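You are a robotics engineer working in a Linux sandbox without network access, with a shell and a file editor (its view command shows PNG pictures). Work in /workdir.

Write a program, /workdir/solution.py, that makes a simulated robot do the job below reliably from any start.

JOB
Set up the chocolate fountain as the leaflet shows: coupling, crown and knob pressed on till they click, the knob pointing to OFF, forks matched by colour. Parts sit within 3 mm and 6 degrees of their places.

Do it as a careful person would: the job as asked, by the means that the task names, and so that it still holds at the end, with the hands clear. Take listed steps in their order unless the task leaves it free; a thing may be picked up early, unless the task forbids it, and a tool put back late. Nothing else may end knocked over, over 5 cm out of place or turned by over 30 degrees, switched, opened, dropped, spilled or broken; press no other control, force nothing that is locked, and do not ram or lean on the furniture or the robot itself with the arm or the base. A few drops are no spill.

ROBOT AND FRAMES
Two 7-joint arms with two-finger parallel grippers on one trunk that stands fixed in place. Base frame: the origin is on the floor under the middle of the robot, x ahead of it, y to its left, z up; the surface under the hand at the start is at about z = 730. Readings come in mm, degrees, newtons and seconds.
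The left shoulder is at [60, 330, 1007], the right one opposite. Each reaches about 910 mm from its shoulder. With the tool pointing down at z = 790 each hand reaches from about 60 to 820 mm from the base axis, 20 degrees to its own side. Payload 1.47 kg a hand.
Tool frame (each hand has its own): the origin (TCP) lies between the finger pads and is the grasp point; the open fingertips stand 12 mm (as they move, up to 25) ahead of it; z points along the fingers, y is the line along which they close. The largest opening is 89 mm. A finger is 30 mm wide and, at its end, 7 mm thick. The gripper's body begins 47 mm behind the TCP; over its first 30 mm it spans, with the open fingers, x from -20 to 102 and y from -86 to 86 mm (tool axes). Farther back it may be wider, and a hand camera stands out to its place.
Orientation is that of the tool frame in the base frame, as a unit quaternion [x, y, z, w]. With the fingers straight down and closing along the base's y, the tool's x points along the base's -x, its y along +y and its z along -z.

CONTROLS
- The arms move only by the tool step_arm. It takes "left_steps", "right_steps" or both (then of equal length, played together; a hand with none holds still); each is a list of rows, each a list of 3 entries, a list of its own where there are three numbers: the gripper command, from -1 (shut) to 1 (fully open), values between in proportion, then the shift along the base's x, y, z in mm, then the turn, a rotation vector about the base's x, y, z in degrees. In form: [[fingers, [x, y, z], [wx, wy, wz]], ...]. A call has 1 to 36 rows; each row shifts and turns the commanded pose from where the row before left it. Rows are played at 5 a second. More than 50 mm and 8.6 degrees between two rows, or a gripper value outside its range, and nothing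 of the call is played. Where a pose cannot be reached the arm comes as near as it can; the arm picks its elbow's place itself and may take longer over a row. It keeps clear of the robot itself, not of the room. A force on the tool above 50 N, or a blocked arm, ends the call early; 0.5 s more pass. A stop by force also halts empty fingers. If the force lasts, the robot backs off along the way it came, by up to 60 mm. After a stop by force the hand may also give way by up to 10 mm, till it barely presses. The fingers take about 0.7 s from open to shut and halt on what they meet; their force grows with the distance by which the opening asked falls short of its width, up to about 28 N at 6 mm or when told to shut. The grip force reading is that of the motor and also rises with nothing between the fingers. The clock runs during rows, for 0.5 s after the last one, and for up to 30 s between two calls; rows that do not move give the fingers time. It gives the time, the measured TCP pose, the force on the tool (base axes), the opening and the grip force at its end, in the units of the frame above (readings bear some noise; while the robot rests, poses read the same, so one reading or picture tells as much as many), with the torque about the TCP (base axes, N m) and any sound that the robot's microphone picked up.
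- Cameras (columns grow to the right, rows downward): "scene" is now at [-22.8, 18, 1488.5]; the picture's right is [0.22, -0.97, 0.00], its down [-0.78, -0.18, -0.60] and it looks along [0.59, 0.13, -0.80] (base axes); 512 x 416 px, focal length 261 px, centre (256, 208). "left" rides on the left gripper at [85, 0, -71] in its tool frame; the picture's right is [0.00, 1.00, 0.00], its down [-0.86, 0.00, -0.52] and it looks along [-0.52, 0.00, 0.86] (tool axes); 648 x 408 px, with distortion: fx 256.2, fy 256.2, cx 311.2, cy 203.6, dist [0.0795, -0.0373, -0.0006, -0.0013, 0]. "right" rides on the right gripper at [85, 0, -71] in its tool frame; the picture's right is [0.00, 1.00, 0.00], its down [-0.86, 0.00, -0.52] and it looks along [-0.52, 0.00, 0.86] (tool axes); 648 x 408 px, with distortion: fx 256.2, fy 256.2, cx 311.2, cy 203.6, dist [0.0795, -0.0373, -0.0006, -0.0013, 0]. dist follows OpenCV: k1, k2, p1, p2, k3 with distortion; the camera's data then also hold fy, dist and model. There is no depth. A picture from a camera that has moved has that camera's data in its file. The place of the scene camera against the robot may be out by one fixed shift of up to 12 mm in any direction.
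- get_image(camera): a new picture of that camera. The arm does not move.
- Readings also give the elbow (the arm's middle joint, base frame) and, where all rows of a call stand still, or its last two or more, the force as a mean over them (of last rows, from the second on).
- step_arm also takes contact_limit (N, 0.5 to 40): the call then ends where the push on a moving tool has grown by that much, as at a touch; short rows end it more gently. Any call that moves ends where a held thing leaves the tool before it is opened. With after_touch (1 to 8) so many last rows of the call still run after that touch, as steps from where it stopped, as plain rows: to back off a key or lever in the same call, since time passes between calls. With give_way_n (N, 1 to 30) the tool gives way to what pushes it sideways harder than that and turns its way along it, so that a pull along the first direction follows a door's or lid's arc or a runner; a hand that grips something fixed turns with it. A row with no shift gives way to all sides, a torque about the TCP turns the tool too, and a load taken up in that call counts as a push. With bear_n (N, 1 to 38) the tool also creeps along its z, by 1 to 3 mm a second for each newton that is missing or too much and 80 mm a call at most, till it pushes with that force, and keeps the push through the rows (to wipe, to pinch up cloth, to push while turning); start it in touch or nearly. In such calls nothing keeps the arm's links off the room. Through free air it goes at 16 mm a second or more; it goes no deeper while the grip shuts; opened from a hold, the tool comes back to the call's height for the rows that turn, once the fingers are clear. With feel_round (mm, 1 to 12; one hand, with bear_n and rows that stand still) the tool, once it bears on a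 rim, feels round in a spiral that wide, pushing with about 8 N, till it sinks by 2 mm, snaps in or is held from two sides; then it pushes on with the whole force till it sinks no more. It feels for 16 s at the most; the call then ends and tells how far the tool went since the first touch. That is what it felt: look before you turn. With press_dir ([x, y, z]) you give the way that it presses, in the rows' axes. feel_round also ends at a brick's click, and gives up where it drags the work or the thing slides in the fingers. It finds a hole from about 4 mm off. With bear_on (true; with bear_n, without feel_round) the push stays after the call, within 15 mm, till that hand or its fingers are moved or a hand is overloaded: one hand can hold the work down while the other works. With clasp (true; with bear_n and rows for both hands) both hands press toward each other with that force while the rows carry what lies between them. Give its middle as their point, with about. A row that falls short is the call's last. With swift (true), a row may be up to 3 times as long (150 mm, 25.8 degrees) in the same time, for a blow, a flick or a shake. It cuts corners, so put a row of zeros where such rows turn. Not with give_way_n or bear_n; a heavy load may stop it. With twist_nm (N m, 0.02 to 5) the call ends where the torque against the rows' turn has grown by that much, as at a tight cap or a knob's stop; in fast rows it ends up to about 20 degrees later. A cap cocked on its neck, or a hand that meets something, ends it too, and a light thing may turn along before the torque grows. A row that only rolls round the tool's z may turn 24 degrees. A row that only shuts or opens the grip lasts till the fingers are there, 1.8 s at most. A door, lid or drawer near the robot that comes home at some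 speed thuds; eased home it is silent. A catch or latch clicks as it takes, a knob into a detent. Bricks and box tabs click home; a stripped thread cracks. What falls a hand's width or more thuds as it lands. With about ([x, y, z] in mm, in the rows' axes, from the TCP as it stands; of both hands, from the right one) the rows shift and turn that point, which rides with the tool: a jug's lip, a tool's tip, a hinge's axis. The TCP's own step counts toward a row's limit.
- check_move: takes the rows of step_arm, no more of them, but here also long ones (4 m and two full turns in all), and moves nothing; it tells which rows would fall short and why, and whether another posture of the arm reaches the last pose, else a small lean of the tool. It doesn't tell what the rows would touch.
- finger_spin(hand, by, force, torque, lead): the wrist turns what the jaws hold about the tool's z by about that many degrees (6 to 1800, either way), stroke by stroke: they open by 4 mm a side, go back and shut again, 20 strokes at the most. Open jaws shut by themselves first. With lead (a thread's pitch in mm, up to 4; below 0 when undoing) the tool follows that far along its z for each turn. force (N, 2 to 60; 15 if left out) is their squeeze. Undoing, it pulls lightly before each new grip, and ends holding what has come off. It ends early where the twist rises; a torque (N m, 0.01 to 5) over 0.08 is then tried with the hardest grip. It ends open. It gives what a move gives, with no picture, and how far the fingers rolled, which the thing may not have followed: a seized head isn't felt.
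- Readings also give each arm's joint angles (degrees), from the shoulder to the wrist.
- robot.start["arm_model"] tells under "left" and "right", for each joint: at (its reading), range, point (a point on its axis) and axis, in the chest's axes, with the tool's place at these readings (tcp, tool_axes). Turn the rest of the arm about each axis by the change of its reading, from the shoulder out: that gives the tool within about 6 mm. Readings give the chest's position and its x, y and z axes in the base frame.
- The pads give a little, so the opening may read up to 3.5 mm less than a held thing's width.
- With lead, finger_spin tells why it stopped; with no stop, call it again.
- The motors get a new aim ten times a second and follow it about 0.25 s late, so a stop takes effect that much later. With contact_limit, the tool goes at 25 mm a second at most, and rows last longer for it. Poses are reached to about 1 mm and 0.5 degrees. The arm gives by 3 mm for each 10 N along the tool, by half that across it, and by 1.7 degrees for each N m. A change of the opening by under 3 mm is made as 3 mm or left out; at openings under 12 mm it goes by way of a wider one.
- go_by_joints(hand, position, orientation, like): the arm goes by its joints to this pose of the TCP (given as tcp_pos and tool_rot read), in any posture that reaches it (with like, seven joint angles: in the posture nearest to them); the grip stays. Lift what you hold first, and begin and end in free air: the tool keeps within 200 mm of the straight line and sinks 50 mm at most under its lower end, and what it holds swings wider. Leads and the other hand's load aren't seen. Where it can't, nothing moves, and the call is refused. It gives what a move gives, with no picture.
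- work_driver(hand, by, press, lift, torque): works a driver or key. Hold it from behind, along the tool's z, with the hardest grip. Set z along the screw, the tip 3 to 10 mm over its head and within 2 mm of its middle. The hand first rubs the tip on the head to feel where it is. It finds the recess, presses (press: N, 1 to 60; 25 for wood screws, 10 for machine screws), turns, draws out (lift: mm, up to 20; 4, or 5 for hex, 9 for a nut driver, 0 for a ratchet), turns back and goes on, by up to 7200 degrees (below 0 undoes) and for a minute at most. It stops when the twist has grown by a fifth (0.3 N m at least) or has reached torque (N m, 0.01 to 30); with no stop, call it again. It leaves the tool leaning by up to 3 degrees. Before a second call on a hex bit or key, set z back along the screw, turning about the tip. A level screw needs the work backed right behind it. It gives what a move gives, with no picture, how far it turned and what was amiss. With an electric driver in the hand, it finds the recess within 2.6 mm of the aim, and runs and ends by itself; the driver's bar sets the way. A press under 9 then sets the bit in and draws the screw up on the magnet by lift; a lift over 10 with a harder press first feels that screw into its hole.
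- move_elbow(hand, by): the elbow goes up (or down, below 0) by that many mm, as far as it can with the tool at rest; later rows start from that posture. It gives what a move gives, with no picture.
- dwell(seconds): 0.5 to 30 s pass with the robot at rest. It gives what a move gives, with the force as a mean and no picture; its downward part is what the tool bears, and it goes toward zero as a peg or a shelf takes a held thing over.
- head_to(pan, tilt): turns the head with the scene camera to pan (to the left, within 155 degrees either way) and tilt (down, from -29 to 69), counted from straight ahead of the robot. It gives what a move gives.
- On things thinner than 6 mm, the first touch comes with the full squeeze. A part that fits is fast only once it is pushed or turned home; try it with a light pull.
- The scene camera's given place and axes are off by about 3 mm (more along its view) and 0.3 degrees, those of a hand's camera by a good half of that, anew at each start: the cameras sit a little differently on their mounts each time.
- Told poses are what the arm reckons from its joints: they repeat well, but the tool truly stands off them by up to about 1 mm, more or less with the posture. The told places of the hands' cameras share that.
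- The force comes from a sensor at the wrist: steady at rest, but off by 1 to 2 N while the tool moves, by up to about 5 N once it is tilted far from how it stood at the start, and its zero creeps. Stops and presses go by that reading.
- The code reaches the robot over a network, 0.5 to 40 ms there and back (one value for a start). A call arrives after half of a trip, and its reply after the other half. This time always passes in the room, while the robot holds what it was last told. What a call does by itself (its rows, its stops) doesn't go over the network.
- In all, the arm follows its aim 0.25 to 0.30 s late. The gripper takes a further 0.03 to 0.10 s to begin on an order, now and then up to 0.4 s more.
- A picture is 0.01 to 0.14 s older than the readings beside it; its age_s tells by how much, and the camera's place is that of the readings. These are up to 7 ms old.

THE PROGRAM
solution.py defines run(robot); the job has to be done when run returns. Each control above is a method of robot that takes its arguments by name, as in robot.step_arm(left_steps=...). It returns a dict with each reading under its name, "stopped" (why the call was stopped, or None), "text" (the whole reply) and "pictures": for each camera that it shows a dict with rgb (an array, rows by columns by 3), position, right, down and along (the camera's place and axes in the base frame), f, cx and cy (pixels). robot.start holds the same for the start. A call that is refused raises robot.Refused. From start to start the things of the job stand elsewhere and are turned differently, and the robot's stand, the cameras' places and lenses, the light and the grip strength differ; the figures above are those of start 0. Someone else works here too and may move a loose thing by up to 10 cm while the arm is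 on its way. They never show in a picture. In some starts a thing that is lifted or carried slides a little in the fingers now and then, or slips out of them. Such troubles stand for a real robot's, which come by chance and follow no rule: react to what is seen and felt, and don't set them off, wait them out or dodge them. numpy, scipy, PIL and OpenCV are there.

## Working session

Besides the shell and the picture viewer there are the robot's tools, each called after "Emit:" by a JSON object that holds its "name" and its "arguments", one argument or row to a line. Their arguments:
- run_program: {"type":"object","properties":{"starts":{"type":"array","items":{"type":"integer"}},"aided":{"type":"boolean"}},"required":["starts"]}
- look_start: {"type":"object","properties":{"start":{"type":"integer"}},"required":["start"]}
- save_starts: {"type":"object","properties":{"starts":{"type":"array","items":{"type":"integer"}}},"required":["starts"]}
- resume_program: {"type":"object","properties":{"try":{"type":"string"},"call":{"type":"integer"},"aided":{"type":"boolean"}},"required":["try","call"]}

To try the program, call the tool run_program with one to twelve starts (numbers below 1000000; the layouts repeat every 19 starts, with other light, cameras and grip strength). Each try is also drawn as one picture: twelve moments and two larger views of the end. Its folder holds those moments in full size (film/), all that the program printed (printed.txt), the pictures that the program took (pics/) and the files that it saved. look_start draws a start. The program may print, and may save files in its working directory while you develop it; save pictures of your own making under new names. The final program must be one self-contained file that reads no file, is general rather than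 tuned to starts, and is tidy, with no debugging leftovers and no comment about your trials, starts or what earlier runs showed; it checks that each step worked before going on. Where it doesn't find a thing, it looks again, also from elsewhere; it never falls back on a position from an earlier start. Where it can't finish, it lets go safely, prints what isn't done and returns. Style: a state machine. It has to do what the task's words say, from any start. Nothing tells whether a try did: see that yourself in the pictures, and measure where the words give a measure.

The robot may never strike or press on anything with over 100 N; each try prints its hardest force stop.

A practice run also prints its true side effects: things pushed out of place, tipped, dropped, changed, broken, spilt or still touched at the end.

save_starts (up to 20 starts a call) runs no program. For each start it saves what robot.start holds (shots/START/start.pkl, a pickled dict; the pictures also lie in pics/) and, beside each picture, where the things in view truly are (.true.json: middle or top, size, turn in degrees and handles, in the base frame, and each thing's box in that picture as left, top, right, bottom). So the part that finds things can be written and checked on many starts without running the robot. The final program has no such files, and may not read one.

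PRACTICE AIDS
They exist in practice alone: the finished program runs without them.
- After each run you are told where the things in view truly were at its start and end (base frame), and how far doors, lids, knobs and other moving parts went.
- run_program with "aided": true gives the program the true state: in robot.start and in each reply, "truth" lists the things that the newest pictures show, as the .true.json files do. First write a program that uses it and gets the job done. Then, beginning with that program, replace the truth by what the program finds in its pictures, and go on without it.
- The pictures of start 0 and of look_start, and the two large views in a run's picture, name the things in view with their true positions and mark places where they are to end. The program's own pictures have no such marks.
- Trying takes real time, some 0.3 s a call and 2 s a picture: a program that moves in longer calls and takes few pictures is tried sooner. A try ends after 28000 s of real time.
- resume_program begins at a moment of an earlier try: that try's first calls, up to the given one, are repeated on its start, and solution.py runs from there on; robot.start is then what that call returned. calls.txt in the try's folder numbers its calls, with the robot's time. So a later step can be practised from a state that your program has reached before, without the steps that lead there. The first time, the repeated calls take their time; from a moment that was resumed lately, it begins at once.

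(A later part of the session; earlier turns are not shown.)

```bash
cd /workdir; cat src/b_vision.py
```

```text
# ---------------------------------------------------------------- pictures

CAMERA = np.array([85.0, 0.0, -71.0])


def fingertip(opening):
    """How far the fingertips stand ahead of the TCP; the fingers swing on 55 mm links."""
    return np.sqrt(55 ** 2 - (opening / 2 - 9) ** 2) - 30


def corners(x, y, z):
    return np.array(np.meshgrid(x, y, z), float).reshape(3, -1).T


@dataclass
class Calibration:
    """A hand camera's offset from its mount (camera axes) and how warm it shows wood."""
    shift: np.ndarray = field(default_factory=lambda: np.zeros(3))
    warmth: float = 0.6


class Picture:
    """A hand camera's picture, freed of lens distortion."""

    BINS = 8

    def __init__(self, data, tool, opening, calibration):
        self.tool, self.opening, self.calibration = tool, opening, calibration
        self.focal = np.array([data["f"], data.get("fy", data["f"])])
        self.centre = np.array([data["cx"], data["cy"]])
        axes = np.array([data["right"], data["down"], data["along"]], float).T
        self.camera = Pose(tool(CAMERA) + axes @ calibration.shift, axes)
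        self.eye = self.camera.p
        self.lens = np.array([[self.focal[0], 0, self.centre[0]], [0, self.focal[1], self.centre[1]], [0, 0, 1]])
        self.size = np.array(data["rgb"].shape[1::-1])
        u, v = cv2.initUndistortRectifyMap(self.lens, np.array(data.get("dist", [0] * 5), float), None, self.lens,
                                           tuple(self.size), cv2.CV_32FC1)
        self.valid = np.pad(((u > 2) & (v > 2) & (u < self.size[0] - 3) & (v < self.size[1] - 16))[2:-2, 2:-2], 2)
        sharp = cv2.remap(data["rgb"], u, v, cv2.INTER_CUBIC, borderMode=cv2.BORDER_REPLICATE)
        self.rgb = cv2.GaussianBlur(sharp.astype(np.float32), (0, 0), 0.6)

    def project(self, points):
        q = self.camera.local(points)
        return q[..., :2] / np.maximum(q[..., 2:], 1) * self.focal + self.centre

    def ray(self, pixels):
        flat = (np.asarray(pixels, float) - self.centre) / self.focal
        return unit(np.concatenate([flat, np.ones_like(flat[..., :1])], -1) @ self.camera.R.T)

    def on_level(self, pixels, height):
        ray = self.ray(pixels)
        return self.eye + ray * (height - self.eye[2]) / np.minimum(ray[..., 2:], -1e-3)

    def cells(self, pixels):
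        return tuple(np.clip(pixels[..., k] + 0.5, 0, int(self.size[k]) - 1).astype(int) for k in (1, 0))

    def at(self, layer, pixels):
        return layer[self.cells(pixels)]

    def share(self, colour, pixels):
        return self.at(self.colours[colour], pixels).astype(np.float32)

    @cached_property
    def fingers(self):
        """The pixels that the camera's own fingers cover."""
        mask = np.zeros(self.valid.shape, np.uint8)
        gap, tip = self.opening / 2, fingertip(self.opening)
        solids = [corners([-15, 16], [gap, gap + 7.5], [tip - 42, tip - 1]),
                  corners([-10, 9], [gap + 2, gap + 13], [tip - 45, tip - 7]),
                  np.vstack([corners([-16, 18], [gap + 4, gap + 14], [tip - 55, tip - 41]),
                             corners([-16, 16], [0.7 * gap + 5, 0.6 * gap + 48], [tip - 75, tip - 74])])]
        for solid in solids:
            for side in (1, -1):
                hull = cv2.convexHull(self.project(self.tool(solid * [1, side, 1])).astype(np.int32))
                cv2.fillConvexPoly(mask, hull, 1)
        return cv2.dilate(mask, np.ones((3, 3))) > 0

    def shows(self, points, others=()):
        """For each point, whether it is in the picture and behind neither a finger nor another thing."""
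        pixels = self.project(points)
        between = np.abs(self.tool.local(points)[..., 1]) < self.opening / 2 - 0.5
        seen = self.at(self.valid, pixels) & (between | ~self.at(self.fingers, pixels))
        for shape, pose in others:
            seen[seen] = ~shape.hides(pose.local(points[seen]), pose.local(self.eye))
        return seen

    @property
    def chroma(self):
        """Warmth (red against blue) and greenness (green against the other two) of each pixel."""
        r, g, b = np.log(cv2.GaussianBlur(self.rgb, (0, 0), 0.7) + 4).transpose(2, 0, 1)
        return r - b, g - (r + b) / 2

    @cached_property
    def colours(self):
        """For each colour, how well each pixel matches it, from 0 to 1."""
        warm, green = self.chroma
        warm = warm - (self.calibration.warmth - 0.55)
        wood = ramp(warm, 0.22, 0.40) * ramp(green, -0.25, -0.12) * ramp(green, 0.36, 0.24)
        light = self.rgb.mean(2) + 4
        light = light / np.percentile(light[wood > 0.5], 70) if (wood > 0.5).sum() > 500 else light / 110
        plain = (1 - wood) * ramp(np.abs(green), 0.3, 0.15) * ramp(warm, -0.5, -0.3)
        red = ramp(green, -0.2, -0.35) * ramp(warm, 0.2, 0.4)
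        layers = dict(wood=wood, light=light, steel=plain, white=plain * ramp(light, 0.5, 0.9),
                      black=np.maximum(plain * ramp(light, 0.8, 0.45), ramp(light, 0.3, 0.15)),
                      red=red, blue=ramp(warm, -0.55, -0.8), any=1 - wood,
                      yellow=ramp(green, 0.25, 0.4) * ramp(warm, 0.6, 0.9),
                      green=ramp(green, 0.25, 0.4) * ramp(warm, 0.4, 0.1))
        return {colour: layer.astype(np.float16) for colour, layer in layers.items()}

    @cached_property
    def edge_layers(self):
        """For each of BINS directions, how clear an edge across it lies within a pixel or so, from 0 to 255."""
        level = cv2.GaussianBlur(self.rgb.mean(2), (0, 0), 1.5) + 20
        du, dv = (cv2.Sobel(self.rgb, -1, *order, scale=1 / 8) / level[..., None] for order in ((1, 0), (0, 1)))
        a, b = (du * du - dv * dv).mean(2), 2 * (du * dv).mean(2)
        energy = np.hypot(a, b) + 1e-9
        layers = []
        for angle in np.arange(self.BINS) * 2 * np.pi / self.BINS:
            aligned = np.maximum((a * np.cos(angle) + b * np.sin(angle)) / energy, 0) ** 2
            layer = np.round(255 * aligned * clarity(np.sqrt(energy))).astype(np.uint8)
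            layers.append(cv2.dilate(layer, cv2.getStructuringElement(cv2.MORPH_CROSS, (3, 3))))
        return np.dstack(layers)

    def bins(self, directions):
        """The edge layer that belongs to each normal."""
        return np.round(np.arctan2(directions[..., 1], directions[..., 0]) / np.pi * self.BINS).astype(int) % self.BINS

    def new_edges(self, others):
        """The edge layers without the edges of the fingers and of known things."""
        known = np.zeros(self.edge_layers.shape, np.uint8)
        for shape, pose in others:
            _, pixels, normals, _ = self.outline(shape, pose)
            for near in (-1, 0, 1):
                known[(*self.cells(pixels), (self.bins(normals) + near) % self.BINS)] = 1
        return self.edge_layers * (1 - cv2.dilate(known, np.ones((5, 5)))) * (self.valid & ~self.fingers)[..., None]

    def nearest_edges(self, pixels, normals, span):
        """Offset along each normal to the likeliest edge within span pixels, and its clarity."""
        steps = np.arange(-span - 1, span + 1.1, 0.5)
        along = normals[:, ::-1] * [1, -1]
        grid = (pixels[:, None, None] + steps[:, None] * normals[:, None, None]
                + np.array([-1, 0, 1])[:, None, None] * along[:, None, None]).astype(np.float32)
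        flat = grid.reshape(-1, len(steps), 2)
        strip = cv2.remap(self.rgb, flat[..., 0], flat[..., 1], cv2.INTER_LINEAR, borderMode=cv2.BORDER_REPLICATE)
        strip = strip.reshape(len(pixels), 3, len(steps), 3).mean(1)
        slope = np.sqrt(((strip[:, 2:] - strip[:, :-2]) ** 2).mean(2))
        before, here, after = slope[:, :-2], slope[:, 1:-1], slope[:, 2:]
        clear = clarity(here / (strip[:, 2:-2].mean(2) + 20)) * ((here > before) & (here >= after))
        offsets = steps[2:-2] + 0.25 * (before - after) / np.minimum(before - 2 * here + after, -1e-6)
        chosen = np.arange(len(pixels)), (clear * np.sqrt(here) * np.exp(-(steps[2:-2] / span) ** 2)).argmax(1)
        return np.clip(offsets[chosen], -span, span), clear[chosen]

    def outline(self, shape, pose, others=()):
        """The visible edge points of a posed shape, their pixels, picture normals and weights."""
        eye = pose.local(self.eye)
        points, tangents, weights = shape.edges(eye)
        seen = self.shows(pose(points), others)
        seen[seen] = ~shape.hides(points[seen], eye)
        points, tangents = pose(points[seen]), tangents[seen] @ pose.R.T
        pixels = self.project(points)
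        normals = unit(self.project(points + 0.1 * tangents) - pixels)[:, ::-1] * [1, -1]
        return points, pixels, normals, weights[seen]


def ramp(x, zero, one):
    return np.clip((x - zero) / (one - zero), 0, 1)


def clarity(contrast):
    return contrast ** 2 / (contrast ** 2 + 0.045 ** 2)


def calibrate(pictures):
    """Finds where a camera truly sits from the outline of its open fingers, and its colour cast."""
    gap = pictures[0].opening / 2 + 0.5
    rims = [([11, gap, 11.1], [-11, gap, 11.1], 10), ([-14.9, gap, 7], [-14.9, gap, -20], 14),
            ([16, gap + 3.5, 10], [16, gap + 6.5, 10], 4), ([16, gap + 6.9, 10], [16, gap + 6.9, -2], 8)]
    points, tangents, _ = joined([line(np.multiply(a, [1, side, 1]), np.multiply(b, [1, side, 1]), count)
                                  for a, b, count in rims for side in (1, -1)])
    first = pictures[0]
    pixels = first.project(first.tool(points))
    normals = unit(first.project(first.tool(points + tangents)) - pixels)[:, ::-1] * [1, -1]
    inside = first.project(first.tool(np.outer(np.sign(points[:, 1]), [0, gap + 2, 0]) + [3, 0, 0]))
    normals *= np.sign(((pixels - inside) * normals).sum(1))[:, None]
    light = np.max([picture.rgb @ np.float32([1, 0, -0.7]) for picture in pictures], axis=0)
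    slopes = [cv2.Sobel(light, -1, *order, scale=1 / 8) for order in ((1, 0), (0, 1))]
    shift = np.zeros(3)
    for spread, blur in (([6, 6, 11], 1.5), ([1, 1, 2], 0.5), ([0.2, 0.2, 0.4], 0.5)):
        shifts = shift + corners(*(np.linspace(-s, s, 17) for s in spread))
        seen = first.project(first.tool(points) - (shifts @ first.camera.R.T)[:, None]).astype(np.float32)
        rise = sum(cv2.remap(cv2.GaussianBlur(slope, (0, 0), blur), seen[..., 0], seen[..., 1], cv2.INTER_CUBIC)
                   * normals[:, k] for k, slope in enumerate(slopes))
        shift = shifts[np.sqrt(np.maximum(rise, 0)).mean(1).argmax()]
    warm, green = np.concatenate([np.array(picture.chroma)[:, picture.valid] for picture in pictures], axis=1)
    return Calibration(shift, np.percentile(warm[(warm > 0.35) & (green > 0) & (green < 0.2)], 30))


# ---------------------------------------------------------------- fitting shapes to pictures

FREE = (20, 20, 20, 25, 25, 0.01)
STANDING = (20, 20, 0.5, 0.1, 0.1, 10)
GRIPPED, SLID = (3, 0.3, 0.4, 0.5, 1.5, 0.01), (3, 0.3, 3, 0.5, 5, 0.01)
COARSE, FINE = (6, 5, 4, 3, 2, 1.5, 1.5), (3, 2, 1.5, 1.5)


def best(*matches):
    """Of pairs of a rating and a pose, the best rated."""
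    return max(matches, key=lambda match: match[0], default=(0, None))


def fit(shape, pose, pictures, slack, spans=COARSE, others=(), axes=None, expected=None, level=None):
    """Moves a shape till its edges lie on those in the pictures.

    slack tells how far it is likely to lie from the expected pose: three shifts and three
    turns, along the given axes (its own if left out). With a level, it rests on that level.
    """
    expected = expected or pose
    axes = np.kron(np.eye(2), expected.R if axes is None else axes)
    stiffness = axes @ np.diag(np.r_[slack[:3], np.radians(slack[3:])] ** -2.0) @ axes.T
    for span in spans:
        pivot = pose(shape.middle)
        rows, gaps, trust = [], [], []
        for picture in pictures:
            points, pixels, normals, weights = picture.outline(shape, pose, others)
            if len(points) < 8:
                continue
            offsets, clear = picture.nearest_edges(pixels, normals, span)
            gain = np.stack([((picture.project(points + 0.1 * step) - pixels) * normals).sum(1) * 10
                             for step in np.eye(3)], axis=1)
            rows.append(np.hstack([gain, np.cross(points - pivot, gain)]))
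            gaps.append(offsets)
            trust.append(weights * clear * min(1.0, 60 / weights.sum()))
        if not rows:
            break
        if level is not None:
            foot = pose(shape.lowest(pose.R))
            rows.append([np.r_[UP, np.cross(foot - pivot, UP)] / 4])
            gaps.append([(level - foot[2]) / 4])
            trust.append([30.0])
        rows, gaps, trust = np.vstack(rows), np.concatenate(gaps), np.concatenate(trust)
        back = np.r_[expected(shape.middle) - pivot, Rotation.from_matrix(expected.R @ pose.R.T).as_rotvec()]
        step = np.zeros(6)
        for scale in (span, span / 2, span / 3):
            weighted = rows.T * trust / (1 + ((gaps - rows @ step) / scale) ** 2)
            step = np.linalg.solve(weighted @ rows + stiffness, weighted @ gaps + stiffness @ back)
        pose = pose.turned(Rotation.from_rotvec(step[3:]).as_matrix(), pivot).shifted(step[:3])
    return pose


def edge_support(shape, pose, pictures, others=()):
    """The share of a shape's visible edges that the pictures show, from 0 to 1."""
    found, total = 0.0, 6.0
    for picture in pictures:
        _, pixels, normals, weights = picture.outline(shape, pose, others)
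        if len(pixels):
            offsets, clear = picture.nearest_edges(pixels, normals, 1.5)
            found += weights @ (clear * np.exp(-(offsets / 1.2) ** 2))
            total += weights.sum()
    return found / total


def colour_support(shape, pose, colour, pictures, others=()):
    """The share of a shape's visible surface that has its colour; steel mirrors the table at its sides."""
    found, total = 0.0, 1.0
    points, normals = shape.skin
    for picture in pictures:
        eye = pose.local(picture.eye)
        facing = (normals * unit(eye - points)).sum(1)
        if colour == "steel":
            facing *= normals @ pose.R[2] > 0.5
        seen = (facing > 0.2) & picture.shows(pose(points), others) & ~shape.hides(points, eye)
        found += facing[seen] @ picture.share(colour, picture.project(pose(points[seen])))
        total += facing[seen].sum()
    return found / total


def surround_support(shape, pose, pictures, others=()):
    """The share of wood in a band round a shape's outline, where no known thing covers the table."""
    found, total = 6.0, 8.0
    for picture in pictures:
        pixels = picture.project(pose(shape.rims[0]))
        directions = unit(np.c_[np.cos(np.arange(24) * np.pi / 12), np.sin(np.arange(24) * np.pi / 12)])
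        band = pixels[(pixels @ directions.T).argmax(0)] + 4 * directions
        seen = picture.shows(picture.on_level(band, TABLE + BOARD_HEIGHT + 2), others)
        found += picture.share("wood", band)[seen].sum()
        total += seen.sum()
    return found / total


def fruit_share(pose, pictures):
    """How much of what a cup holds is red."""
    points = pose(corners(np.linspace(-13, 13, 6), np.linspace(-13, 13, 6), [35]))
    red = [picture.share("red", picture.project(points))[picture.shows(points)] for picture in pictures]
    return np.concatenate(red).sum() / max(sum(map(len, red)), 1)


def showing_top(pose, pictures):
    """Those pictures in which a part's top faces the camera."""
    return [picture for picture in pictures if angle_between(pose.axis, picture.eye - pose.p) < 72]


def along_mark(shape, pose, pictures):
    """The knob's pose, turned about its axis till its x runs along the red mark; None if no mark shows."""
    top = corners(*[np.arange(-13, 13.1, 0.5)] * 2, [shape.height])
    top = top[np.hypot(top[:, 0], top[:, 1]) < 12.5]
    red, pictures = np.zeros(len(top)), showing_top(pose, pictures)
    for picture in pictures:
        pixels = picture.project(pose(top)).astype(np.float32)[None]
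        r, g, _ = cv2.remap(picture.rgb, pixels[..., 0], pixels[..., 1], cv2.INTER_LINEAR)[0].T
        share = (r - g) / (r + 10)
        red += (share - np.median(share)) / len(pictures)
    if red.max() < 0.2:
        return None
    weights = np.maximum(red - 0.4 * red.max(), 0)
    middle = weights @ top[:, :2] / weights.sum()
    spread = top[:, :2] - middle
    along = np.linalg.eigh(spread.T * weights @ spread)[1][:, 1]
    return pose @ Pose(R=yaw(heading(along * np.sign(along @ middle))))


def in_fingers(shape, pose, picture):
    """The pose of a held shape; it is taken to have slid down only if that fits clearly better."""
    axes = yaw(heading(picture.tool.R[:, 1]) - 90)
    fits = [(1.17, fit(shape, pose, [picture], GRIPPED, axes=axes))]
    fits += [(1 - by / 150, fit(shape, pose.shifted(-UP * by), [picture], SLID, axes=axes)) for by in (0, 4, 9)]
    return best(*((bonus * edge_support(shape, found, [picture]), found) for bonus, found in fits))[1]


def likeness(part, pose, pictures, others=()):
    """How much the pictures look like the part at this pose, from 0 to 1."""
    rating = edge_support(part.shape, pose, pictures, others)
    rating *= np.sqrt(colour_support(part.shape, pose, part.colour, pictures, others))
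    if part.shape is CUP and (fruit_share(pose, pictures) > 0.3) != (part.name == "raspberries"):
        rating *= 0.3
    if part.name == "knob" and not along_mark(part.shape, pose, pictures):
        rating *= 0.5 if showing_top(pose, pictures) else 0.85
    return rating * (0.85 if pose.tilt > 150 else 1)


# ---------------------------------------------------------------- searching

GRID = 4.0


def sweep(shape, R, places, picture):
    """For each place, the share of the shape's edges that the picture shows if it stands there."""
    ratings = np.zeros(len(places))
    cells = np.round(places[:, :2] / max(80, shape.reach)) @ [1000, 1]
    for cell in np.unique(cells):
        members = np.flatnonzero(cells == cell)
        pose = Pose(places[members].mean(0), R)
        points, _, normals, weights = picture.outline(shape, pose)
        every = max(len(points) // 80, 1)
        points, normals, weights = points[::every], normals[::every], weights[::every]
        pixels = picture.project(points + (places[members] - pose.p)[:, None])
        found = picture.edge_layers[(*picture.cells(pixels), picture.bins(normals))]
        ratings[members] = found @ weights / (weights.sum() + 8) / 255
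    return ratings


def peaks(ratings, places, apart, count):
    """Indices of the best rated places that lie some way from each other."""
    ratings, found = ratings.copy(), []
    while len(found) < count and len(ratings) and ratings.max() > 0:
        found.append(ratings.argmax())
        ratings[np.linalg.norm(places - places[found[-1]], axis=1) < apart] = 0
    return found


def places_in_view(picture, step, height, area):
    low, high = area
    places = corners(np.arange(low[0], high[0], step), np.arange(low[1], high[1], step), [height])
    return places[picture.at(picture.valid & ~picture.fingers, picture.project(places))]


def find_base(pictures):
    """The base's pose, from pairs of coloured rings that lie as far apart as two of its tubes."""
    guesses = []
    for picture in pictures:
        rings = []
        for colour in ("red", "yellow", "green", "blue"):
            mask = (picture.colours[colour] > 0.5) & picture.valid & ~picture.fingers
            _, _, stats, centres = cv2.connectedComponentsWithStats(mask.astype(np.uint8))
            large = [k for k in np.argsort(-stats[:, 4])[1:5] if stats[k, 4] > 25]
            rings += [picture.on_level(centres[k], TABLE + 68)[:2] for k in large]
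        for k, a in enumerate(rings):
            for b in rings[:k]:
                for c, d in ((np.array(c), np.array(d)) for c in TUBES for d in TUBES):
                    if np.linalg.norm(c - d) > 100 and abs(np.linalg.norm(a - b) - np.linalg.norm(c - d)) < 8:
                        R = yaw(heading(a - b) - heading(c - d))
                        pose = Pose(np.r_[(a + b) / 2 - R[:2, :2] @ (c + d) / 2, TABLE], R)
                        guesses.append((sweep(BASE, R, pose.p[None], picture)[0], pose))
    poses = [fit(BASE, pose, pictures, STANDING) for _, pose in sorted(guesses, key=lambda g: -g[0])[:5]]
    return best(*((edge_support(BASE, pose, pictures), pose) for pose in poses))


def find_board(shape, pictures, area):
    """A board's pose: its outline, with wood inside that is darker than the wood outside."""
    half = shape.members[0][0].half
    border = np.vstack([corners([-1, 1], np.linspace(-0.8, 0.8, 6), [0]), corners(np.linspace(-0.8, 0.8, 6), [-1, 1], [0])])
    outward = np.trunc(border)
    guesses = []
    for picture in pictures:
        places, darker = places_in_view(picture, 4, TABLE, area), 0.0
        for point, out in zip(border * half + UP * BOARD_HEIGHT, outward):
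            inner, outer = (picture.project(places + point + out * by) for by in (-7, 14))
            darker += (picture.share("light", outer) > 1.15 * picture.share("light", inner)) * picture.share("wood", inner)
        places = places[darker > 0.45 * len(border)]
        if len(places):
            ratings = sweep(shape, np.eye(3), places, picture)
            guesses += [Pose(places[k]) for k in peaks(ratings, places, 30, 2)]
    poses = [fit(shape, pose, pictures, STANDING) for pose in guesses]
    return sorted(((edge_support(shape, pose, pictures), pose) for pose in poses), key=lambda g: -g[0])


def plan_view(pictures, layer, places):
    """The mean of a colour layer over the pictures that show each place, and whether any does."""
    total, views = 0.0, 0.0
    for picture in pictures:
        pixels = picture.project(places)
        seen = picture.at(picture.valid & ~picture.fingers, pixels)
        total, views = total + seen * picture.share(layer, pixels), views + seen
    return total / np.maximum(views, 1), views > 0


def box_sum(layer, radius):
    return cv2.boxFilter(layer.astype(np.float32), -1, (2 * int(radius / GRID) + 1,) * 2, normalize=False)


def resting_poses(shape, tops, cells):
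    """The ways in which a shape can rest over these cells of a map of levels: rows of cell, level and axis."""
    points = shape.rims[0][::max(len(shape.rims[0]) // 70, 1)] - shape.middle
    margin = int(shape.reach / GRID) + 2
    tops = np.pad(tops, margin, mode="edge").astype(np.float32)
    steps = np.array([tops.shape[1], 1])
    tilts = sorted({*range(0, 181, 15), *np.round(shape.lying_tilts)})
    rows = []
    for azimuth in range(0, 360, 15):
        turns, levels = [yaw(azimuth) @ pitch(tilt) for tilt in tilts], []
        for R in turns:
            under = np.vstack([points, shape.lowest(R) - shape.middle]) @ R.T
            reached = ((cells + margin) @ steps)[:, None] + np.round(under[:, :2] / GRID).astype(int) @ steps
            levels.append((tops.ravel()[reached] - under[:, 2].astype(np.float32)).max(1))
        levels = np.pad(levels, ((1, 1), (0, 0)), mode="reflect")
        steady = levels[1:-1] <= np.minimum(levels[:-2], levels[2:]) + 0.02 * shape.reach + 0.5
        steady[[0, -1]] = azimuth == 0
        rows += [np.c_[cells[where], level[where], np.tile(R[:, 2], (where.sum(), 1))].astype(np.float32)
                 for R, level, where in zip(turns, levels[1:-1], steady)]
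    return np.vstack(rows)


class Finder:
    """Rates many rough poses of a part at once, each given as a row of its middle and its axis."""

    def __init__(self, part, pictures, others):
        self.part, self.pictures = part, pictures
        self.edges = [picture.new_edges(others) for picture in pictures]

    def rate(self, poses, blur):
        """For each pose, by how much the pictures show its edges more than by chance, and its colour."""
        shape, count = self.part.shape, Lathe.EDGE_POINTS
        found, coloured, views = np.zeros((3, len(poses)))
        for picture, edges in zip(self.pictures, self.edges):
            seen = np.flatnonzero(picture.shows(poses[:, :3]))
            if not len(seen):
                continue
            pixels_wide = blur * picture.focal[0] / np.median(np.linalg.norm(poses[seen, :3] - picture.eye, axis=1))
            near, chance = cv2.GaussianBlur(edges, (0, 0), pixels_wide), cv2.blur(edges, (int(4 * pixels_wide + 11) | 1,) * 2)
            telling = near.astype(np.int16) - chance
            for batch in np.array_split(seen, len(seen) // 2000 + 1):
                middles, axes = poses[batch, :3], poses[batch, 3:]
                toward = unit(picture.eye - middles)
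                across = unit(np.cross(axes, toward))
                polar = np.degrees(np.arccos(np.clip((axes * toward).sum(1), -1, 1)))
                frames = np.dstack([np.cross(across, axes), across, axes, middles - picture.eye])
                q = (picture.lens @ picture.camera.R.T @ frames).astype(np.float32) @ shape.looks[np.round(polar / 5).astype(int)]
                rim, along, face = np.split((q[:, :2] / q[:, 2:]).transpose(0, 2, 1), [count, 2 * count], axis=1)
                bins = (picture.bins(along - rim) + picture.BINS // 2) % picture.BINS
                found[batch] += telling[(*picture.cells(rim), bins)].mean(1)
                coloured[batch] += picture.share(self.part.colour, face).mean(1)
            views[seen] += 1
        return found / (views + 0.5) * np.sqrt(coloured / np.maximum(views, 1))

    def likeliest(self, poses, count):
        """The likeliest few poses that come of these rough ones when they are shaken about."""
        shape, shake = self.part.shape, np.random.default_rng(0)
        lever = np.repeat([1, shape.reach / 2], 3)
        ratings = self.rate(poses, 1.2 + shape.reach / 40)
        top = np.argsort(-ratings)[:4000]
        poses = poses[top][peaks(ratings[top], poses[top] * lever, 6 + shape.reach / 8, 100)]
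        for spread in (1.0, 0.6, 0.35) if len(poses) else []:
            tries = poses[:, None] + spread * shake.normal(size=(len(poses), 80, 6)) * [2, 2, 2, 0.08, 0.08, 0.08]
            tries[..., 3:] = unit(tries[..., 3:])
            tries[:, 0] = poses
            ratings = self.rate(tries.reshape(-1, 6), spread * (0.8 + shape.reach / 80)).reshape(len(poses), -1)
            poses, ratings = tries[range(len(poses)), ratings.argmax(1)], ratings.max(1)
        guesses = []
        for k in peaks(ratings, poses * lever, 8 + shape.reach / 4, count) if len(poses) else []:
            R = turn_onto(UP, poses[k, 3:])
            guesses.append(Pose(poses[k, :3] - R @ shape.middle, R))
        return guesses


def settle(part, guess, pictures, others, levels):
    """The best rated pose near a guess; one that stands flat or rests on one of the levels is preferred."""
    shape, middle = part.shape, guess(part.shape.middle)
    fits = [(1.0, fit(shape, guess, pictures, FREE, others=others))]
    flat = turn_onto(guess.axis, UP * np.sign(guess.axis[2])) @ guess.R
    for level in levels:
        resting, standing = shape.resting(middle, guess.R, level), shape.resting(middle, flat, level)
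        if abs(resting(shape.middle) - middle)[2] < 8:
            fits.append((1.06, fit(shape, resting, pictures, FREE, others=others, level=level)))
        if abs(standing(shape.middle) - middle)[2] < 12 and abs(guess.axis[2]) > 0.9:
            fits.append((1.12, fit(shape, standing, pictures, STANDING, others=others)))
    return best(*((bonus / 1.06 * likeness(part, pose, pictures, others), pose) for bonus, pose in fits))
```

```bash
cd /workdir; cat dev/fake.py dev/tfake.py dev/runfake.sh
```

```text
# kinematic stand-in for the robot: tests the planning and motion logic offline
from core import *
NAME={'knob':'control knob','coupling':'drive coupling','basin':'fountain basin','auger':'fountain auger','tower':'fountain tower','crown':'fountain crown','raspberries':'cup of raspberries','marshmallows':'cup of marshmallows'}
class Fake:
    class Refused(Exception): pass
    def __init__(s,k,start=None):
        s.start=start or dict(pickle.load(open(f'/workdir/shots/{k}/start.pkl','rb'))); s.t=0; s.swings=0; s.short=0
        chest=Pose(s.start['chest position'],np.array(s.start['chest axes']).T); s.q={}; s.ch={}; s.o={}
        for h in ('left','right'):
            s.ch[h]=Chain(s.start['arm_model'][h],chest,Pose(s.start[h+'_tcp_pos'],Rotation.from_quat(s.start[h+'_tool_rot']).as_matrix())); s.q[h]=np.array(s.start[h+'_joint angles'],float); s.o[h]=89.
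        s.width=0; s.watch=None
    def pose(s,h,q=None):
        _,_,p,R=s.ch[h].forward((s.q[h] if q is None else q)[None]); return Pose(p[0],R[0])
    def reply(s,text='',stopped=None):
        r=dict(text=text,stopped=stopped,time=s.t)
        for h in s.q:
            P=s.pose(h); r[h+'_tcp_pos']=P.p; r[h+'_tool_rot']=Rotation.from_matrix(P.R).as_quat(); r[h+'_joint angles']=s.q[h]; r[h+'_opening']=s.o[h]
        return r
    def sim(s,h,rows,watch=None):
        q=s.q[h].copy(); P=s.pose(h); ch=s.ch[h]; ok=True
        for f,sh,sp in rows:
            N=Pose(P.p+sh,Rotation.from_rotvec(sp,degrees=True).as_matrix()@P.R)
            for X in steps_along([P,N])[1:]+[N]:
                q=np.clip(q+ch.change(q[None],X)[0],*ch.limits.T)
            P=N; A=s.pose(h,q)
            if watch: watch(h,A,q)
            if np.linalg.norm(A.p-P.p)>4 or degrees_apart(A,P)>2.5: ok=False
        return q,ok
    def step_arm(s,left_steps=None,right_steps=None,**o):
        h='left' if left_steps else 'right'; rows=left_steps or right_steps
        assert 1<=len(rows)<=36 and all(np.linalg.norm(r[1])<=50 and np.linalg.norm(r[2])<=8.6 and -1<=r[0]<=1 for r in rows),rows
        s.q[h],ok=s.sim(h,rows,s.watch); s.t+=len(rows)/5+.5; s.short+=not ok
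        s.o[h]=max((rows[-1][0]+1)*44.5,s.width)
        return s.reply('heard: snap' if o.get('contact_limit',0)>13 else '')
    def check_move(s,left_steps=None,right_steps=None):
        h='left' if left_steps else 'right'; rows=left_steps or right_steps
        assert len(rows)<=36
        return dict(text='every row is in reach' if s.sim(h,rows)[1] else 'would fall short')
    def go_by_joints(s,hand,position,orientation,like):
        q=np.array(like,float)+np.random.default_rng(s.swings).normal(0,.7,7); P=Pose(position,Rotation.from_quat(orientation).as_matrix())
        for _ in range(5): q=q+s.ch[hand].change(q[None],P)[0]
        s.q[hand]=q; s.swings+=1; s.t+=3; return s.reply()
def set_arm(job,rb,h,q):
    rb.q[h]=np.array(q,float); a=job.arms[h=='right']; a.reply=rb.reply(); return a
def why(ch,q,way,things):
    track=[q[None]]
    for pose in steps_along(way): track.append(track[-1]+ch.change(track[-1],pose))
    track=np.array(track)[:,0]; sp=np.abs(np.diff(track,axis=0)); m=np.minimum(track-ch.limits[:,0],ch.limits[:,1]-track)
    j=ch.forward(track)[0]; e,w=j[:,3],j[:,5]; fa=e[:,None]+np.linspace(0,1,5)[:,None]*(w-e)[:,None]; room=clearance(fa,np.full(fa.shape[:2],60.),things)
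    return f'n{len(track)} speed {sp.max():.0f}@{sp.max(1).argmax()} j{sp.max(0).argmax()+1} margin {m.min():.0f}@{m.min(1).argmin()} j{m.min(0).argmin()+1} room {room.min():.0f}@{room.argmin()} cost {ch.effort(q[None],way,things)[0]:.1f}'
# runs the whole job on the kinematic stand-in, with the vision replaced by the layout
import core
from fake import *
def layout(k,rng=None):
    T=json.load(open(f'/workdir/shots/{k}/pics/000_scene.true.json'))['things']; by=lambda n:[t for t in T if t['name']==n]
    tb=Table(); b=by('fountain base')[0]; R=yaw(b['yaw']+90); tb.base=Pose(np.r_[b['centre'][:2],TABLE]+R@[22.5,0,0],R)
    au=np.array(by('fountain auger')[0]['centre']); F=sorted(by('fondue fork'),key=lambda t:t['centre'][1]); dy=np.mean([f['centre'][1] for f in F]) if len(F)==4 else au[1]+710
    tb.boards=[(FORK_BOARD,Pose([au[0],dy,TABLE])),(TIER_BOARD,Pose([au[0],au[1]+95,TABLE]))]
    tb.top[:]=(tb.grid[...,0]>au[0]-190)&(tb.grid[...,1]>au[1]-260)&(tb.grid[...,1]<dy+300)&(tb.grid[...,0]<au[0]+400)
    for p in tb.parts:
        if p.shape is FORK:
            j=['green','red','blue','yellow'].index(p.colour); p.pose=Pose([au[0]+130,dy-84+56*j,740],pitch(2)); p.seat=(*dict(red=TUBES[0],yellow=TUBES[1],green=TUBES[2],blue=TUBES[3])[p.colour],20); continue
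        t=by(NAME.get(p.name,p.name)); 
        if not t: t=[dict(centre=[au[0]-150,au[1]-100,740],tilt=0,yaw=0)]; print('(no',p.name,')')
        t=t[0]; c=np.array(t['centre'],float); az=rng.uniform(0,360) if rng else t['yaw']
        if t['tilt']>60: R=yaw(az)@pitch(min(p.shape.lying_tilts,key=lambda a:abs(a-t['tilt'])))
        elif t['tilt']>3:
            n=min(tb.boards,key=lambda b:np.linalg.norm(b[1].p-c)); d=(c-n[1].p)[:2]/n[0].members[0][0].half[:2]; d=np.sign(d)*(np.abs(d)==np.abs(d).max()); R=yaw(heading(d))@pitch(t['tilt'])@yaw(az)
        else: R=yaw(az)
        p.pose=p.shape.resting(c,R,TABLE if 3<t['tilt']<=60 else tb.floor(c[None])[0])
    return tb
def shuffle(tb,rng):
    for p in tb.parts:
        if p.shape is FORK or p.name in('auger',) or 3<p.pose.tilt<60: continue
        for _ in range(20):
            c=p.pose(p.shape.middle)+yaw(rng.uniform(0,360))[0]*rng.uniform(30,100); rs=p.shape.reach if p.pose.tilt>60 else p.shape.radius
            fl=tb.floor(c+corners([-rs,rs],[-rs,rs],[0])); i,j=((c[:2]-tb.AREA[0])/GRID).astype(int)
            if np.ptp(fl) or fl[0]>745 or not tb.top[i-8,j]: continue
            P=p.shape.resting(c,yaw(rng.uniform(0,360))@p.pose.R,fl[0]); pts=P(p.shape.rims[0])+UP*2
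            if min(s.distance(q.local(pts)).min() for s,q in tb.obstacles(p) if s not in(TIER_BOARD,FORK_BOARD))>12 and c[0]<tb.boards[0][1].p[0]+110-rs or c[1]<tb.boards[1][1].p[1]-150 and p.name=='tower': p.pose=P; break
class FJ(Job):
    def survey(s):
        s.use(None)
        for arm in s.arms: arm.grip(OPEN); arm.rise(1070); arm.swing_home([arm.home],[])
        for p in s.table.parts: p.pose=p.pose or s.true[p.name]
        return State.FIND
    def search(s): s.part.pose=s.true[s.part.name]; return State.FIND
    def pick(s):
        s.rb.width=0; g=Arm.grip
        def grip(a,o): s.rb.width=s.plan.grasp.width-1 if o==0 else 0; g(a,o)
        Arm.grip=grip; s.log+=[f'{s.part.name[:3]}:{s.plan.arm.side[0]}{s.plan.cost:.0f}'+('' if s.goal else '*')+('ASIDE' if s.aside else 'PARK' if s.part.host else '')]*int(s.plan.cost>7 or s.aside or bool(s.part.host))
        try: return super().pick()
        finally: Arm.grip=g
    def let_go(s):
        s.rb.width=0; super().let_go(); s.true[s.part.name]=s.part.pose
class Pic:
    def __init__(s,tool): s.tool=tool
G=core.__dict__
def stub():
    Arm.look=lambda a:Pic(a.pose)
    G['fit']=lambda shape,pose,*a,**k:pose; G['likeness']=lambda *a:.7; G['in_fingers']=lambda sh,pose,pic:pose; G['along_mark']=lambda sh,pose,pics:pose
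    Table.recognise=lambda t,part,pics:(.7,part.pose); Table.refit_base=lambda *a:None; Table.on_seat=lambda t,part,goal,pic:(.7,goal)
def play(k,seed=0,change=None):
    rb=Fake(k); job=FJ(rb); job.rb=rb; job.table=layout(k,np.random.default_rng(seed) if seed else None); job.log=[]
    job.begin(job.table.parts[0])
    if change: change(job)
    elif seed: shuffle(job.table,np.random.default_rng(seed+100*k))
    job.true={p.name:p.pose for p in job.table.parts}; G['print']=lambda *a:job.log.append('<'+' '.join(a)+'>')
    low=[99,'']
    def watch(h,P,q):
        th=job.table.obstacles(job.part); j=rb.ch[h].forward(q[None])[0][0]; fa=(j[3]+np.linspace(0,1,5)[:,None]*(j[5]-j[3]))[None]
        r=min(clearance(*placed_balls([P],BODY),th)[0],clearance(fa,np.full((1,5),60.),th)[0])
        if r<low[0]: low[:]=r,job.part and job.part.name
    rb.watch=watch; t0=time.time(); job.run(); del G['print']
    print(k,seed,f'{rb.t:.0f}s sw{rb.swings} short{rb.short} gap{low[0]:.0f}@{low[1]} real{time.time()-t0:.0f}',' '.join(job.log).replace('<The fountain is set up.>','OK'),flush=True)
if __name__=='__main__':
    stub()
    for a in sys.argv[1:]: play(*map(int,a.split(':')))
#!/bin/bash
# runfake.sh seed : all 19 layouts on two processes
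cd /workdir/dev; export OMP_NUM_THREADS=1
timeout 560 python3 tfake.py $(for k in 0 1 2 3 4 5 6 7 8 9; do echo $k:$1; done) > ../tmp/f1.txt 2>&1 &
timeout 560 python3 tfake.py $(for k in 10 11 12 13 14 15 16 17 18; do echo $k:$1; done) > ../tmp/f2.txt 2>&1; wait; cat ../tmp/f1.txt ../tmp/f2.txt | cut -c1-330
```

```bash
cd /workdir/runs; for p in knob coupling crown; do echo == $p; for d in 012_* 013_* 015_*; do awk -v P="$p" '/^(SEAT|PRESS) /{on=($2==P); if(on) printf "%s ",$1} /^(CHECK|FIND|SEARCH)/{on=0} on&&/contact_limit/{match($0,/contact_limit.: [0-9.]+/); a=substr($0,RSTART+16,RLENGTH-16); match($0,/F\[[^]]*\]/); f=substr($0,RSTART,RLENGTH); n=split(f,z," "); printf "%s:%s%s ", a, z[n], ($0~/snap/?"*":"")} END{print ""}' $d/log.txt | sed "s/^/$d /"; done; done
```

```text
== knob
012_start12 SEAT 5.0:0.9] 14:-1.9]* 
012_start14 
012_start3 SEAT 5.0:0.6] 14:0.9] 22:0.8]* 
012_start4 
012_start5 SEAT 5.0:] 14:0.6] 22:0.6]* 
012_start6 SEAT 5.0:0.8] 14:1.2] 22:0.5]* 
012_start7 SEAT 5.0:0.2] 14:0.9] 22:-1.5]* 
012_start8 SEAT 5.0:2.3] 14:0.1]* 
013_start12 SEAT 4.0:0.7] 14:0.7] 22:1.2]* 
013_start13 SEAT 4.0:] 4.0:0.4] 14:0.8] 22:-2.6]* 
013_start14 SEAT 4.0:0.2] 14:1.1] 22:0.1]* 
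013_start3 SEAT 4.0:0.1] 14:1.3] 22:0.3]* 
013_start4 SEAT 4.0:0.1] 14:0.9] 22:21.4]* 
013_start5 SEAT 4.0:0.5] 14:0.8] 22:-0.2]* 
013_start6 SEAT 4.0:0.8] 14:1.4] 22:-0.4]* 
013_start7 SEAT 4.0:0.9] 14:-0.1] 22:-0.3]* 
015_start10 SEAT 4.0:0.6] 14:2.7] 22:-0.3]* 
015_start11 SEAT 4.0:0.1] 14:0.4] 22:-0.1]* 
015_start12 SEAT 4.0:1.3] 14:-1.7]* 
015_start14 SEAT 4.0:0.2] 14:0.7] 22:0.3]* 
015_start16 SEAT 4.0:-0.4] 14:1.1] 22:-1.4]* 
015_start17 SEAT 4.0:] 14:3.1] 22:2.7]* 
015_start9 SEAT 4.0:0.8] 14:1.4] 22:1.1]* 
== coupling
012_start12 SEAT 13:10.9] PRESS 14:1.4] 22:1.6]* 
012_start14 
012_start3 
012_start4 
012_start5 SEAT 13:] PRESS 14:1.7] 22:2.1] 30:29.1] 38:2.5]* 
012_start6 
012_start7 
012_start8 SEAT 13:14.6] PRESS 14:] 22:]* 
013_start12 SEAT 12:0.5] 14:0.9] 22:0.9]* 
013_start13 SEAT 12:6.6] PRESS 14:2.5] 22:18.9]* 
013_start14 SEAT 12:9.6] PRESS 14:] 22:0.4]* 
013_start3 SEAT 12:9.7] PRESS 14:1.2] 22:]* 
013_start4 SEAT 12:7.5] PRESS 14:2.4] 22:2.4] 30:23.4]* 
013_start5 SEAT 12:8.9] PRESS 14:1.9] 22:0.1]* 
013_start6 SEAT 12:] PRESS 14:1.6] 22:]* 
013_start7 SEAT 12:10.6] PRESS 14:1.6] 22:20.4]* 
015_start10 SEAT 12:1.6] 14:1.7] 22:1.3]* 
015_start11 SEAT 12:9.4] PRESS 14:1.9] 22:21.7] 30:24.3] 38:24.8]* 
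015_start12 SEAT 12:0.7] 14:1.3] 22:2.5]* 
015_start14 SEAT 12:7.2] PRESS 14:1.5] 22:3.9] 30:29.2]* 
015_start16 SEAT 12:0.2] 14:0.9] 22:18.6]* 
015_start17 SEAT 12:-1.3] 14:-0.4] 22:-1.3]* 
015_start9 SEAT 12:0.8] 14:0.9] 22:20.3]* 
== crown
012_start12 
012_start14 
012_start3 
012_start4 
012_start5 SEAT 5.0:] 14:13.4]* 
012_start6 
012_start7 
012_start8 SEAT 5.0:0.3]* 
013_start12 
013_start13 SEAT 4.0:0.3] 14:0.7]* 
013_start14 
013_start3 SEAT 4.0:0.9] 14:0.7]* 
013_start4 SEAT 4.0:-0.6] 4.0:-0.8] 4.0:-0.8] 4.0:0.1] 14:0.3]* 
013_start5 SEAT 4.0:0.9] 14:12.1]* 
013_start6 SEAT 4.0:1.3] 14:13.8]* 
013_start7 SEAT 4.0:2.3] 14:1.7]* 
015_start10 
015_start11 SEAT 4.0:-0.8]* 
015_start12 SEAT 4.0:-0.5]* 
015_start14 SEAT 4.0:1.4] 14:12.5]* 
015_start16 SEAT 4.0:] 14:-0.9]* 
015_start17 SEAT 4.0:1.6] 14:14.1]* 
015_start9 SEAT 4.0:-0.2]* 
```

```bash
cd /workdir/runs; for d in 012_* 013_* 015_*; do echo "$d $(awk '/^SEAT knob/{on=1} /^CHECK knob/{on=0; c=1} on&&/contact_limit/{match($0,/p\[[^]]*\]/); f=substr($0,RSTART,RLENGTH); n=split(f,z," "); printf "%s ", z[n]} c&&/goal/{print $0; c=0}' $d/log.txt | cut -c1-200)  $(grep -m1 'plan' $d/log.txt | grep -o 'plan.*')  $(grep -m1 'base\[' $d/log.txt | cut -c1-40)"; done; awk '/^SEAT knob/{on=1} /^FIND coup/{on=0} on' 015_start14/log.txt | cut -c1-260
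```

```text
012_start12 784.9] 783.6]    goal [499.4 165.7 759.5] t0.0 err[1.4 0.7 0.5] tt0 clicked True [([750.0, 768.0], -94.0)]  plan left c2.1 lean20 az-15>-59 short0.0     base[593.5 157.7 731.2] -4.5 err[2.  
012_start14   plan right c2.2 lean30 az-0>93 short0.0     base[665.6 207.4 731.4] 3.0 err[ 1.1 
012_start3 784.8] 784.8] 783.3]    goal [506.2  63.5 759.6] t0.1 err[ 0.2 -0.5  0.6] tt0 clicked True [([750.0, 768.0], -94.0)]  plan left c2.5 lean20 az-111>26 short0.0     base[598.9  57.6 730.9] -3.8 err[0.5 
012_start4        base[485.9 160.7 729.9] 3.6 err[1.5 1
012_start5 785.1] 785.1] 783.6]    goal [574.5  55.1 758.9] t0.1 err[-0.5  0.1 -0.1] tt0 clicked True [([750.0, 768.0], -92.0)]  plan left c1.7 lean30 az-24>-61 short0.0     base[667.5  54.  730.1] -1.1 err[0.  
012_start6 785.7] 785.6] 784.4]    goal [501.5  63.3 759.4] t0.0 err[0.5 0.3 0.4] tt0 clicked True [([750.0, 768.0], -90.0)]  plan left c2.9 lean20 az-126>29 short0.0     base[593.5  63.3 730. ] -0.7 err[-1. 
012_start7 785.6] 785.5] 782.1]    goal [487.7  61.5 759.3] t0.1 err[ 0.7 -0.5  0.3] tt0 clicked True [([750.0, 768.0], -85.0)]  plan left c1.5 lean30 az-45>-41 short0.0     base[580.7  68.9 730.1] 4.3 err[0.3 0
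012_start8 785.8] 784.3]    goal [459.5 126.1 760.1] t0.1 err[-0.5 -0.9  1.1] tt0 clicked True [([750.0, 768.0], -96.0)]  plan left c2.2 lean30 az-16>-81 short0.0     base[552.6 116.1 731. ] -6.3 err[ 0.3
013_start12 783.4] 783.3] ]    goal [499.2 165.3 759. ] t0.0 err[1.2 0.3 0. ] tt0 clicked True State.FIND [([750.0, 768.0], -95.0)]  plan left c2.0 lean20 az-19>-62 short0.0     base[593.5 157.6 731. ] -4.6 err[2.1 
013_start13 794.5] 786.1] 786.1] 784.4]    goal [499.4  78.4 759.1] t0.1 err[-0.6  1.4  0.1] tt0 clicked True State.FIND [([750.0, 768.0], -94.0)]  plan right c4.5 lean10 az22>-3 short0.0     base[593.2  72.4 730.2] -3.2 err[-0.3
013_start14 785.1] 785.1] 783.4]    goal [571.7 204.6 759. ] t0.0 err[-0.3  0.6  0. ] tt0 clicked True State.FIND [([750.0, 768.0], -87.0)]  plan right c2.2 lean30 az-0>93 short0.0     base[665.8 207.7 731.3] 3.0 err[ 1.3 
013_start3 785.4] 785.3] 783.7]    goal [506.   63.8 759.8] t0.1 err[ 0.  -0.2  0.8] tt0 clicked True State.FIND [([750.0, 768.0], -94.0)]  plan left c2.5 lean20 az-111>26 short0.0     base[598.7  57.7 731.2] -3.8 err[0.3 
013_start4 785.2] 784.9] 781.5]    goal [393.3 153.9 758.7] t0.0 err[ 1.3 -0.1 -0.3] tt0 clicked True State.FIND [([750.0, 768.0], -88.0)]  plan right c8.0 lean37 az-179>42 short0.0     base[485.8 160.8 730. ] 3.6 err[1.4 1
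013_start5 786.2] 786.1] 784.6]    goal [573.7  55.4 759. ] t0.1 err[-1.3  0.4 -0. ] tt0 clicked True State.FIND [([750.0, 768.0], -92.0)]  plan left c1.7 lean30 az-24>-61 short0.0     base[667.1  53.9 730.3] -1.1 err[-0.4
013_start6 784.8] 784.7] ]    goal [500.8  63.2 759.1] t0.1 err[-0.2  0.2  0.1] tt0 clicked True State.FIND [([750.0, 768.0], -91.0)]  plan left c2.9 lean20 az-126>29 short0.0     base[593.7  63.4 729.8] -0.7 err[-0.8
013_start7 786.5] 786.5] 783.9]    goal [487.6  61.9 759.5] t0.1 err[ 0.6 -0.1  0.5] tt0 clicked True State.FIND [([750.0, 768.0], -85.0)]  plan left c1.4 lean30 az-45>-41 short0.0     base[580.7  68.9 730.2] 4.3 err[0.3 0
015_start10 783.9] 783.8] 781.8]    goal [451.8  58.6 759.4] t0.0 err[-0.2 -0.4  0.4] tt0 clicked True State.FIND [([750.0, 768.0], -91.0)]  plan left c4.3 lean10 az13>-137 short0.0     base[545.6  55.3 731. ] -1.9 err[ 0.1
015_start11 784.6] 784.6] 779.2]    goal [490.3 127.9 759.6] t0.1 err[ 0.3 -0.1  0.6] tt0 clicked True State.FIND [([750.0, 768.0], -97.0)]  plan left c1.9 lean20 az-41>3 short0.0     base[583.8 124.3 728.8] -2.6 err[0.3 
015_start12 784.7] 783.1]    goal [499.  164.8 758.9] t0.0 err[ 1.  -0.2 -0.1] tt0 clicked True State.FIND [([750.0, 768.0], -95.0)]  plan left c2.6 lean20 az-55>-93 short0.0     base[593.4 157.6 731.2] -4.6 err[2.  
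015_start14 785.2] 785.1] 783.9]    goal [571.3 204.2 759.4] t0.0 err[-0.7  0.2  0.4] tt0 clicked True State.FIND [([750.0, 768.0], -87.0)]  plan right c2.2 lean30 az-1>93 short0.0     base[665.6 207.6 731.3] 3.0 err[ 1.1 
015_start16 783.7] 783.8] 777.7]    goal [426.5 165.7 758.4] t0.1 err[-0.5 -0.3 -0.6] tt0 clicked True State.FIND [([750.0, 768.0], -91.0)]  plan left c1.9 lean10 az-45>-49 short0.0     base[519.3 159.  729.5] -3.9 err[-0.2
015_start17 785.5] 785.4] 783.9]    goal [442.8 165.3 759.8] t0.1 err[ 1.8 -1.7  0.8] tt0 clicked True State.FIND [([750.0, 768.0], -89.0)]  plan left c1.7 lean20 az-75>-74 short0.0     base[536.4 168.  730. ] 0.9 err[ 1.9 
015_start9 784.6] 784.6] 783.3]    goal [564.3 176.3 759.6] t0.0 err[0.3 0.3 0.6] tt0 clicked True State.FIND [([750.0, 768.0], -96.0)]  plan left c2.6 lean20 az19>-82 short0.0     base[658.  166.6 730.5] -6.6 err[1.7 
SEAT knob [#51 p17 99s real 547s]
   #53 104s step r {'contact_limit': 4.0} p[572.2 203.8 785.2] F[0.  0.1 0.2] o28.7 j[8, 73, 58, 69, -42, 43, -38] ['stopped in row 13 (right hand): TOUCH']
   left 1.4
   #54 107s step r {'contact_limit': 14} p[572.1 203.9 785.1] F[-0.5 -0.4  0.7] o28.7 j[8, 73, 57, 69, -41, 43, -38] ['stopped in row 11 (right hand): TOUCH']
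   #55 110s step r {'contact_limit': 22} p[572.3 203.4 783.9] F[0.4 0.4 0.3] o28.7 j[8, 73, 57, 69, -41, 43, -38] ['heard: snap', 'stopped in row 14 (right hand): TOUCH']
CHECK knob [#57 p17 112s real 570s]
   on_seat 0.65 off[ 0.1 -0.   0.2] t0.4
   goal [571.3 204.2 759.4] t0.0 err[-0.7  0.2  0.4] tt0 clicked True State.FIND [([750.0, 768.0], -87.0)]
```

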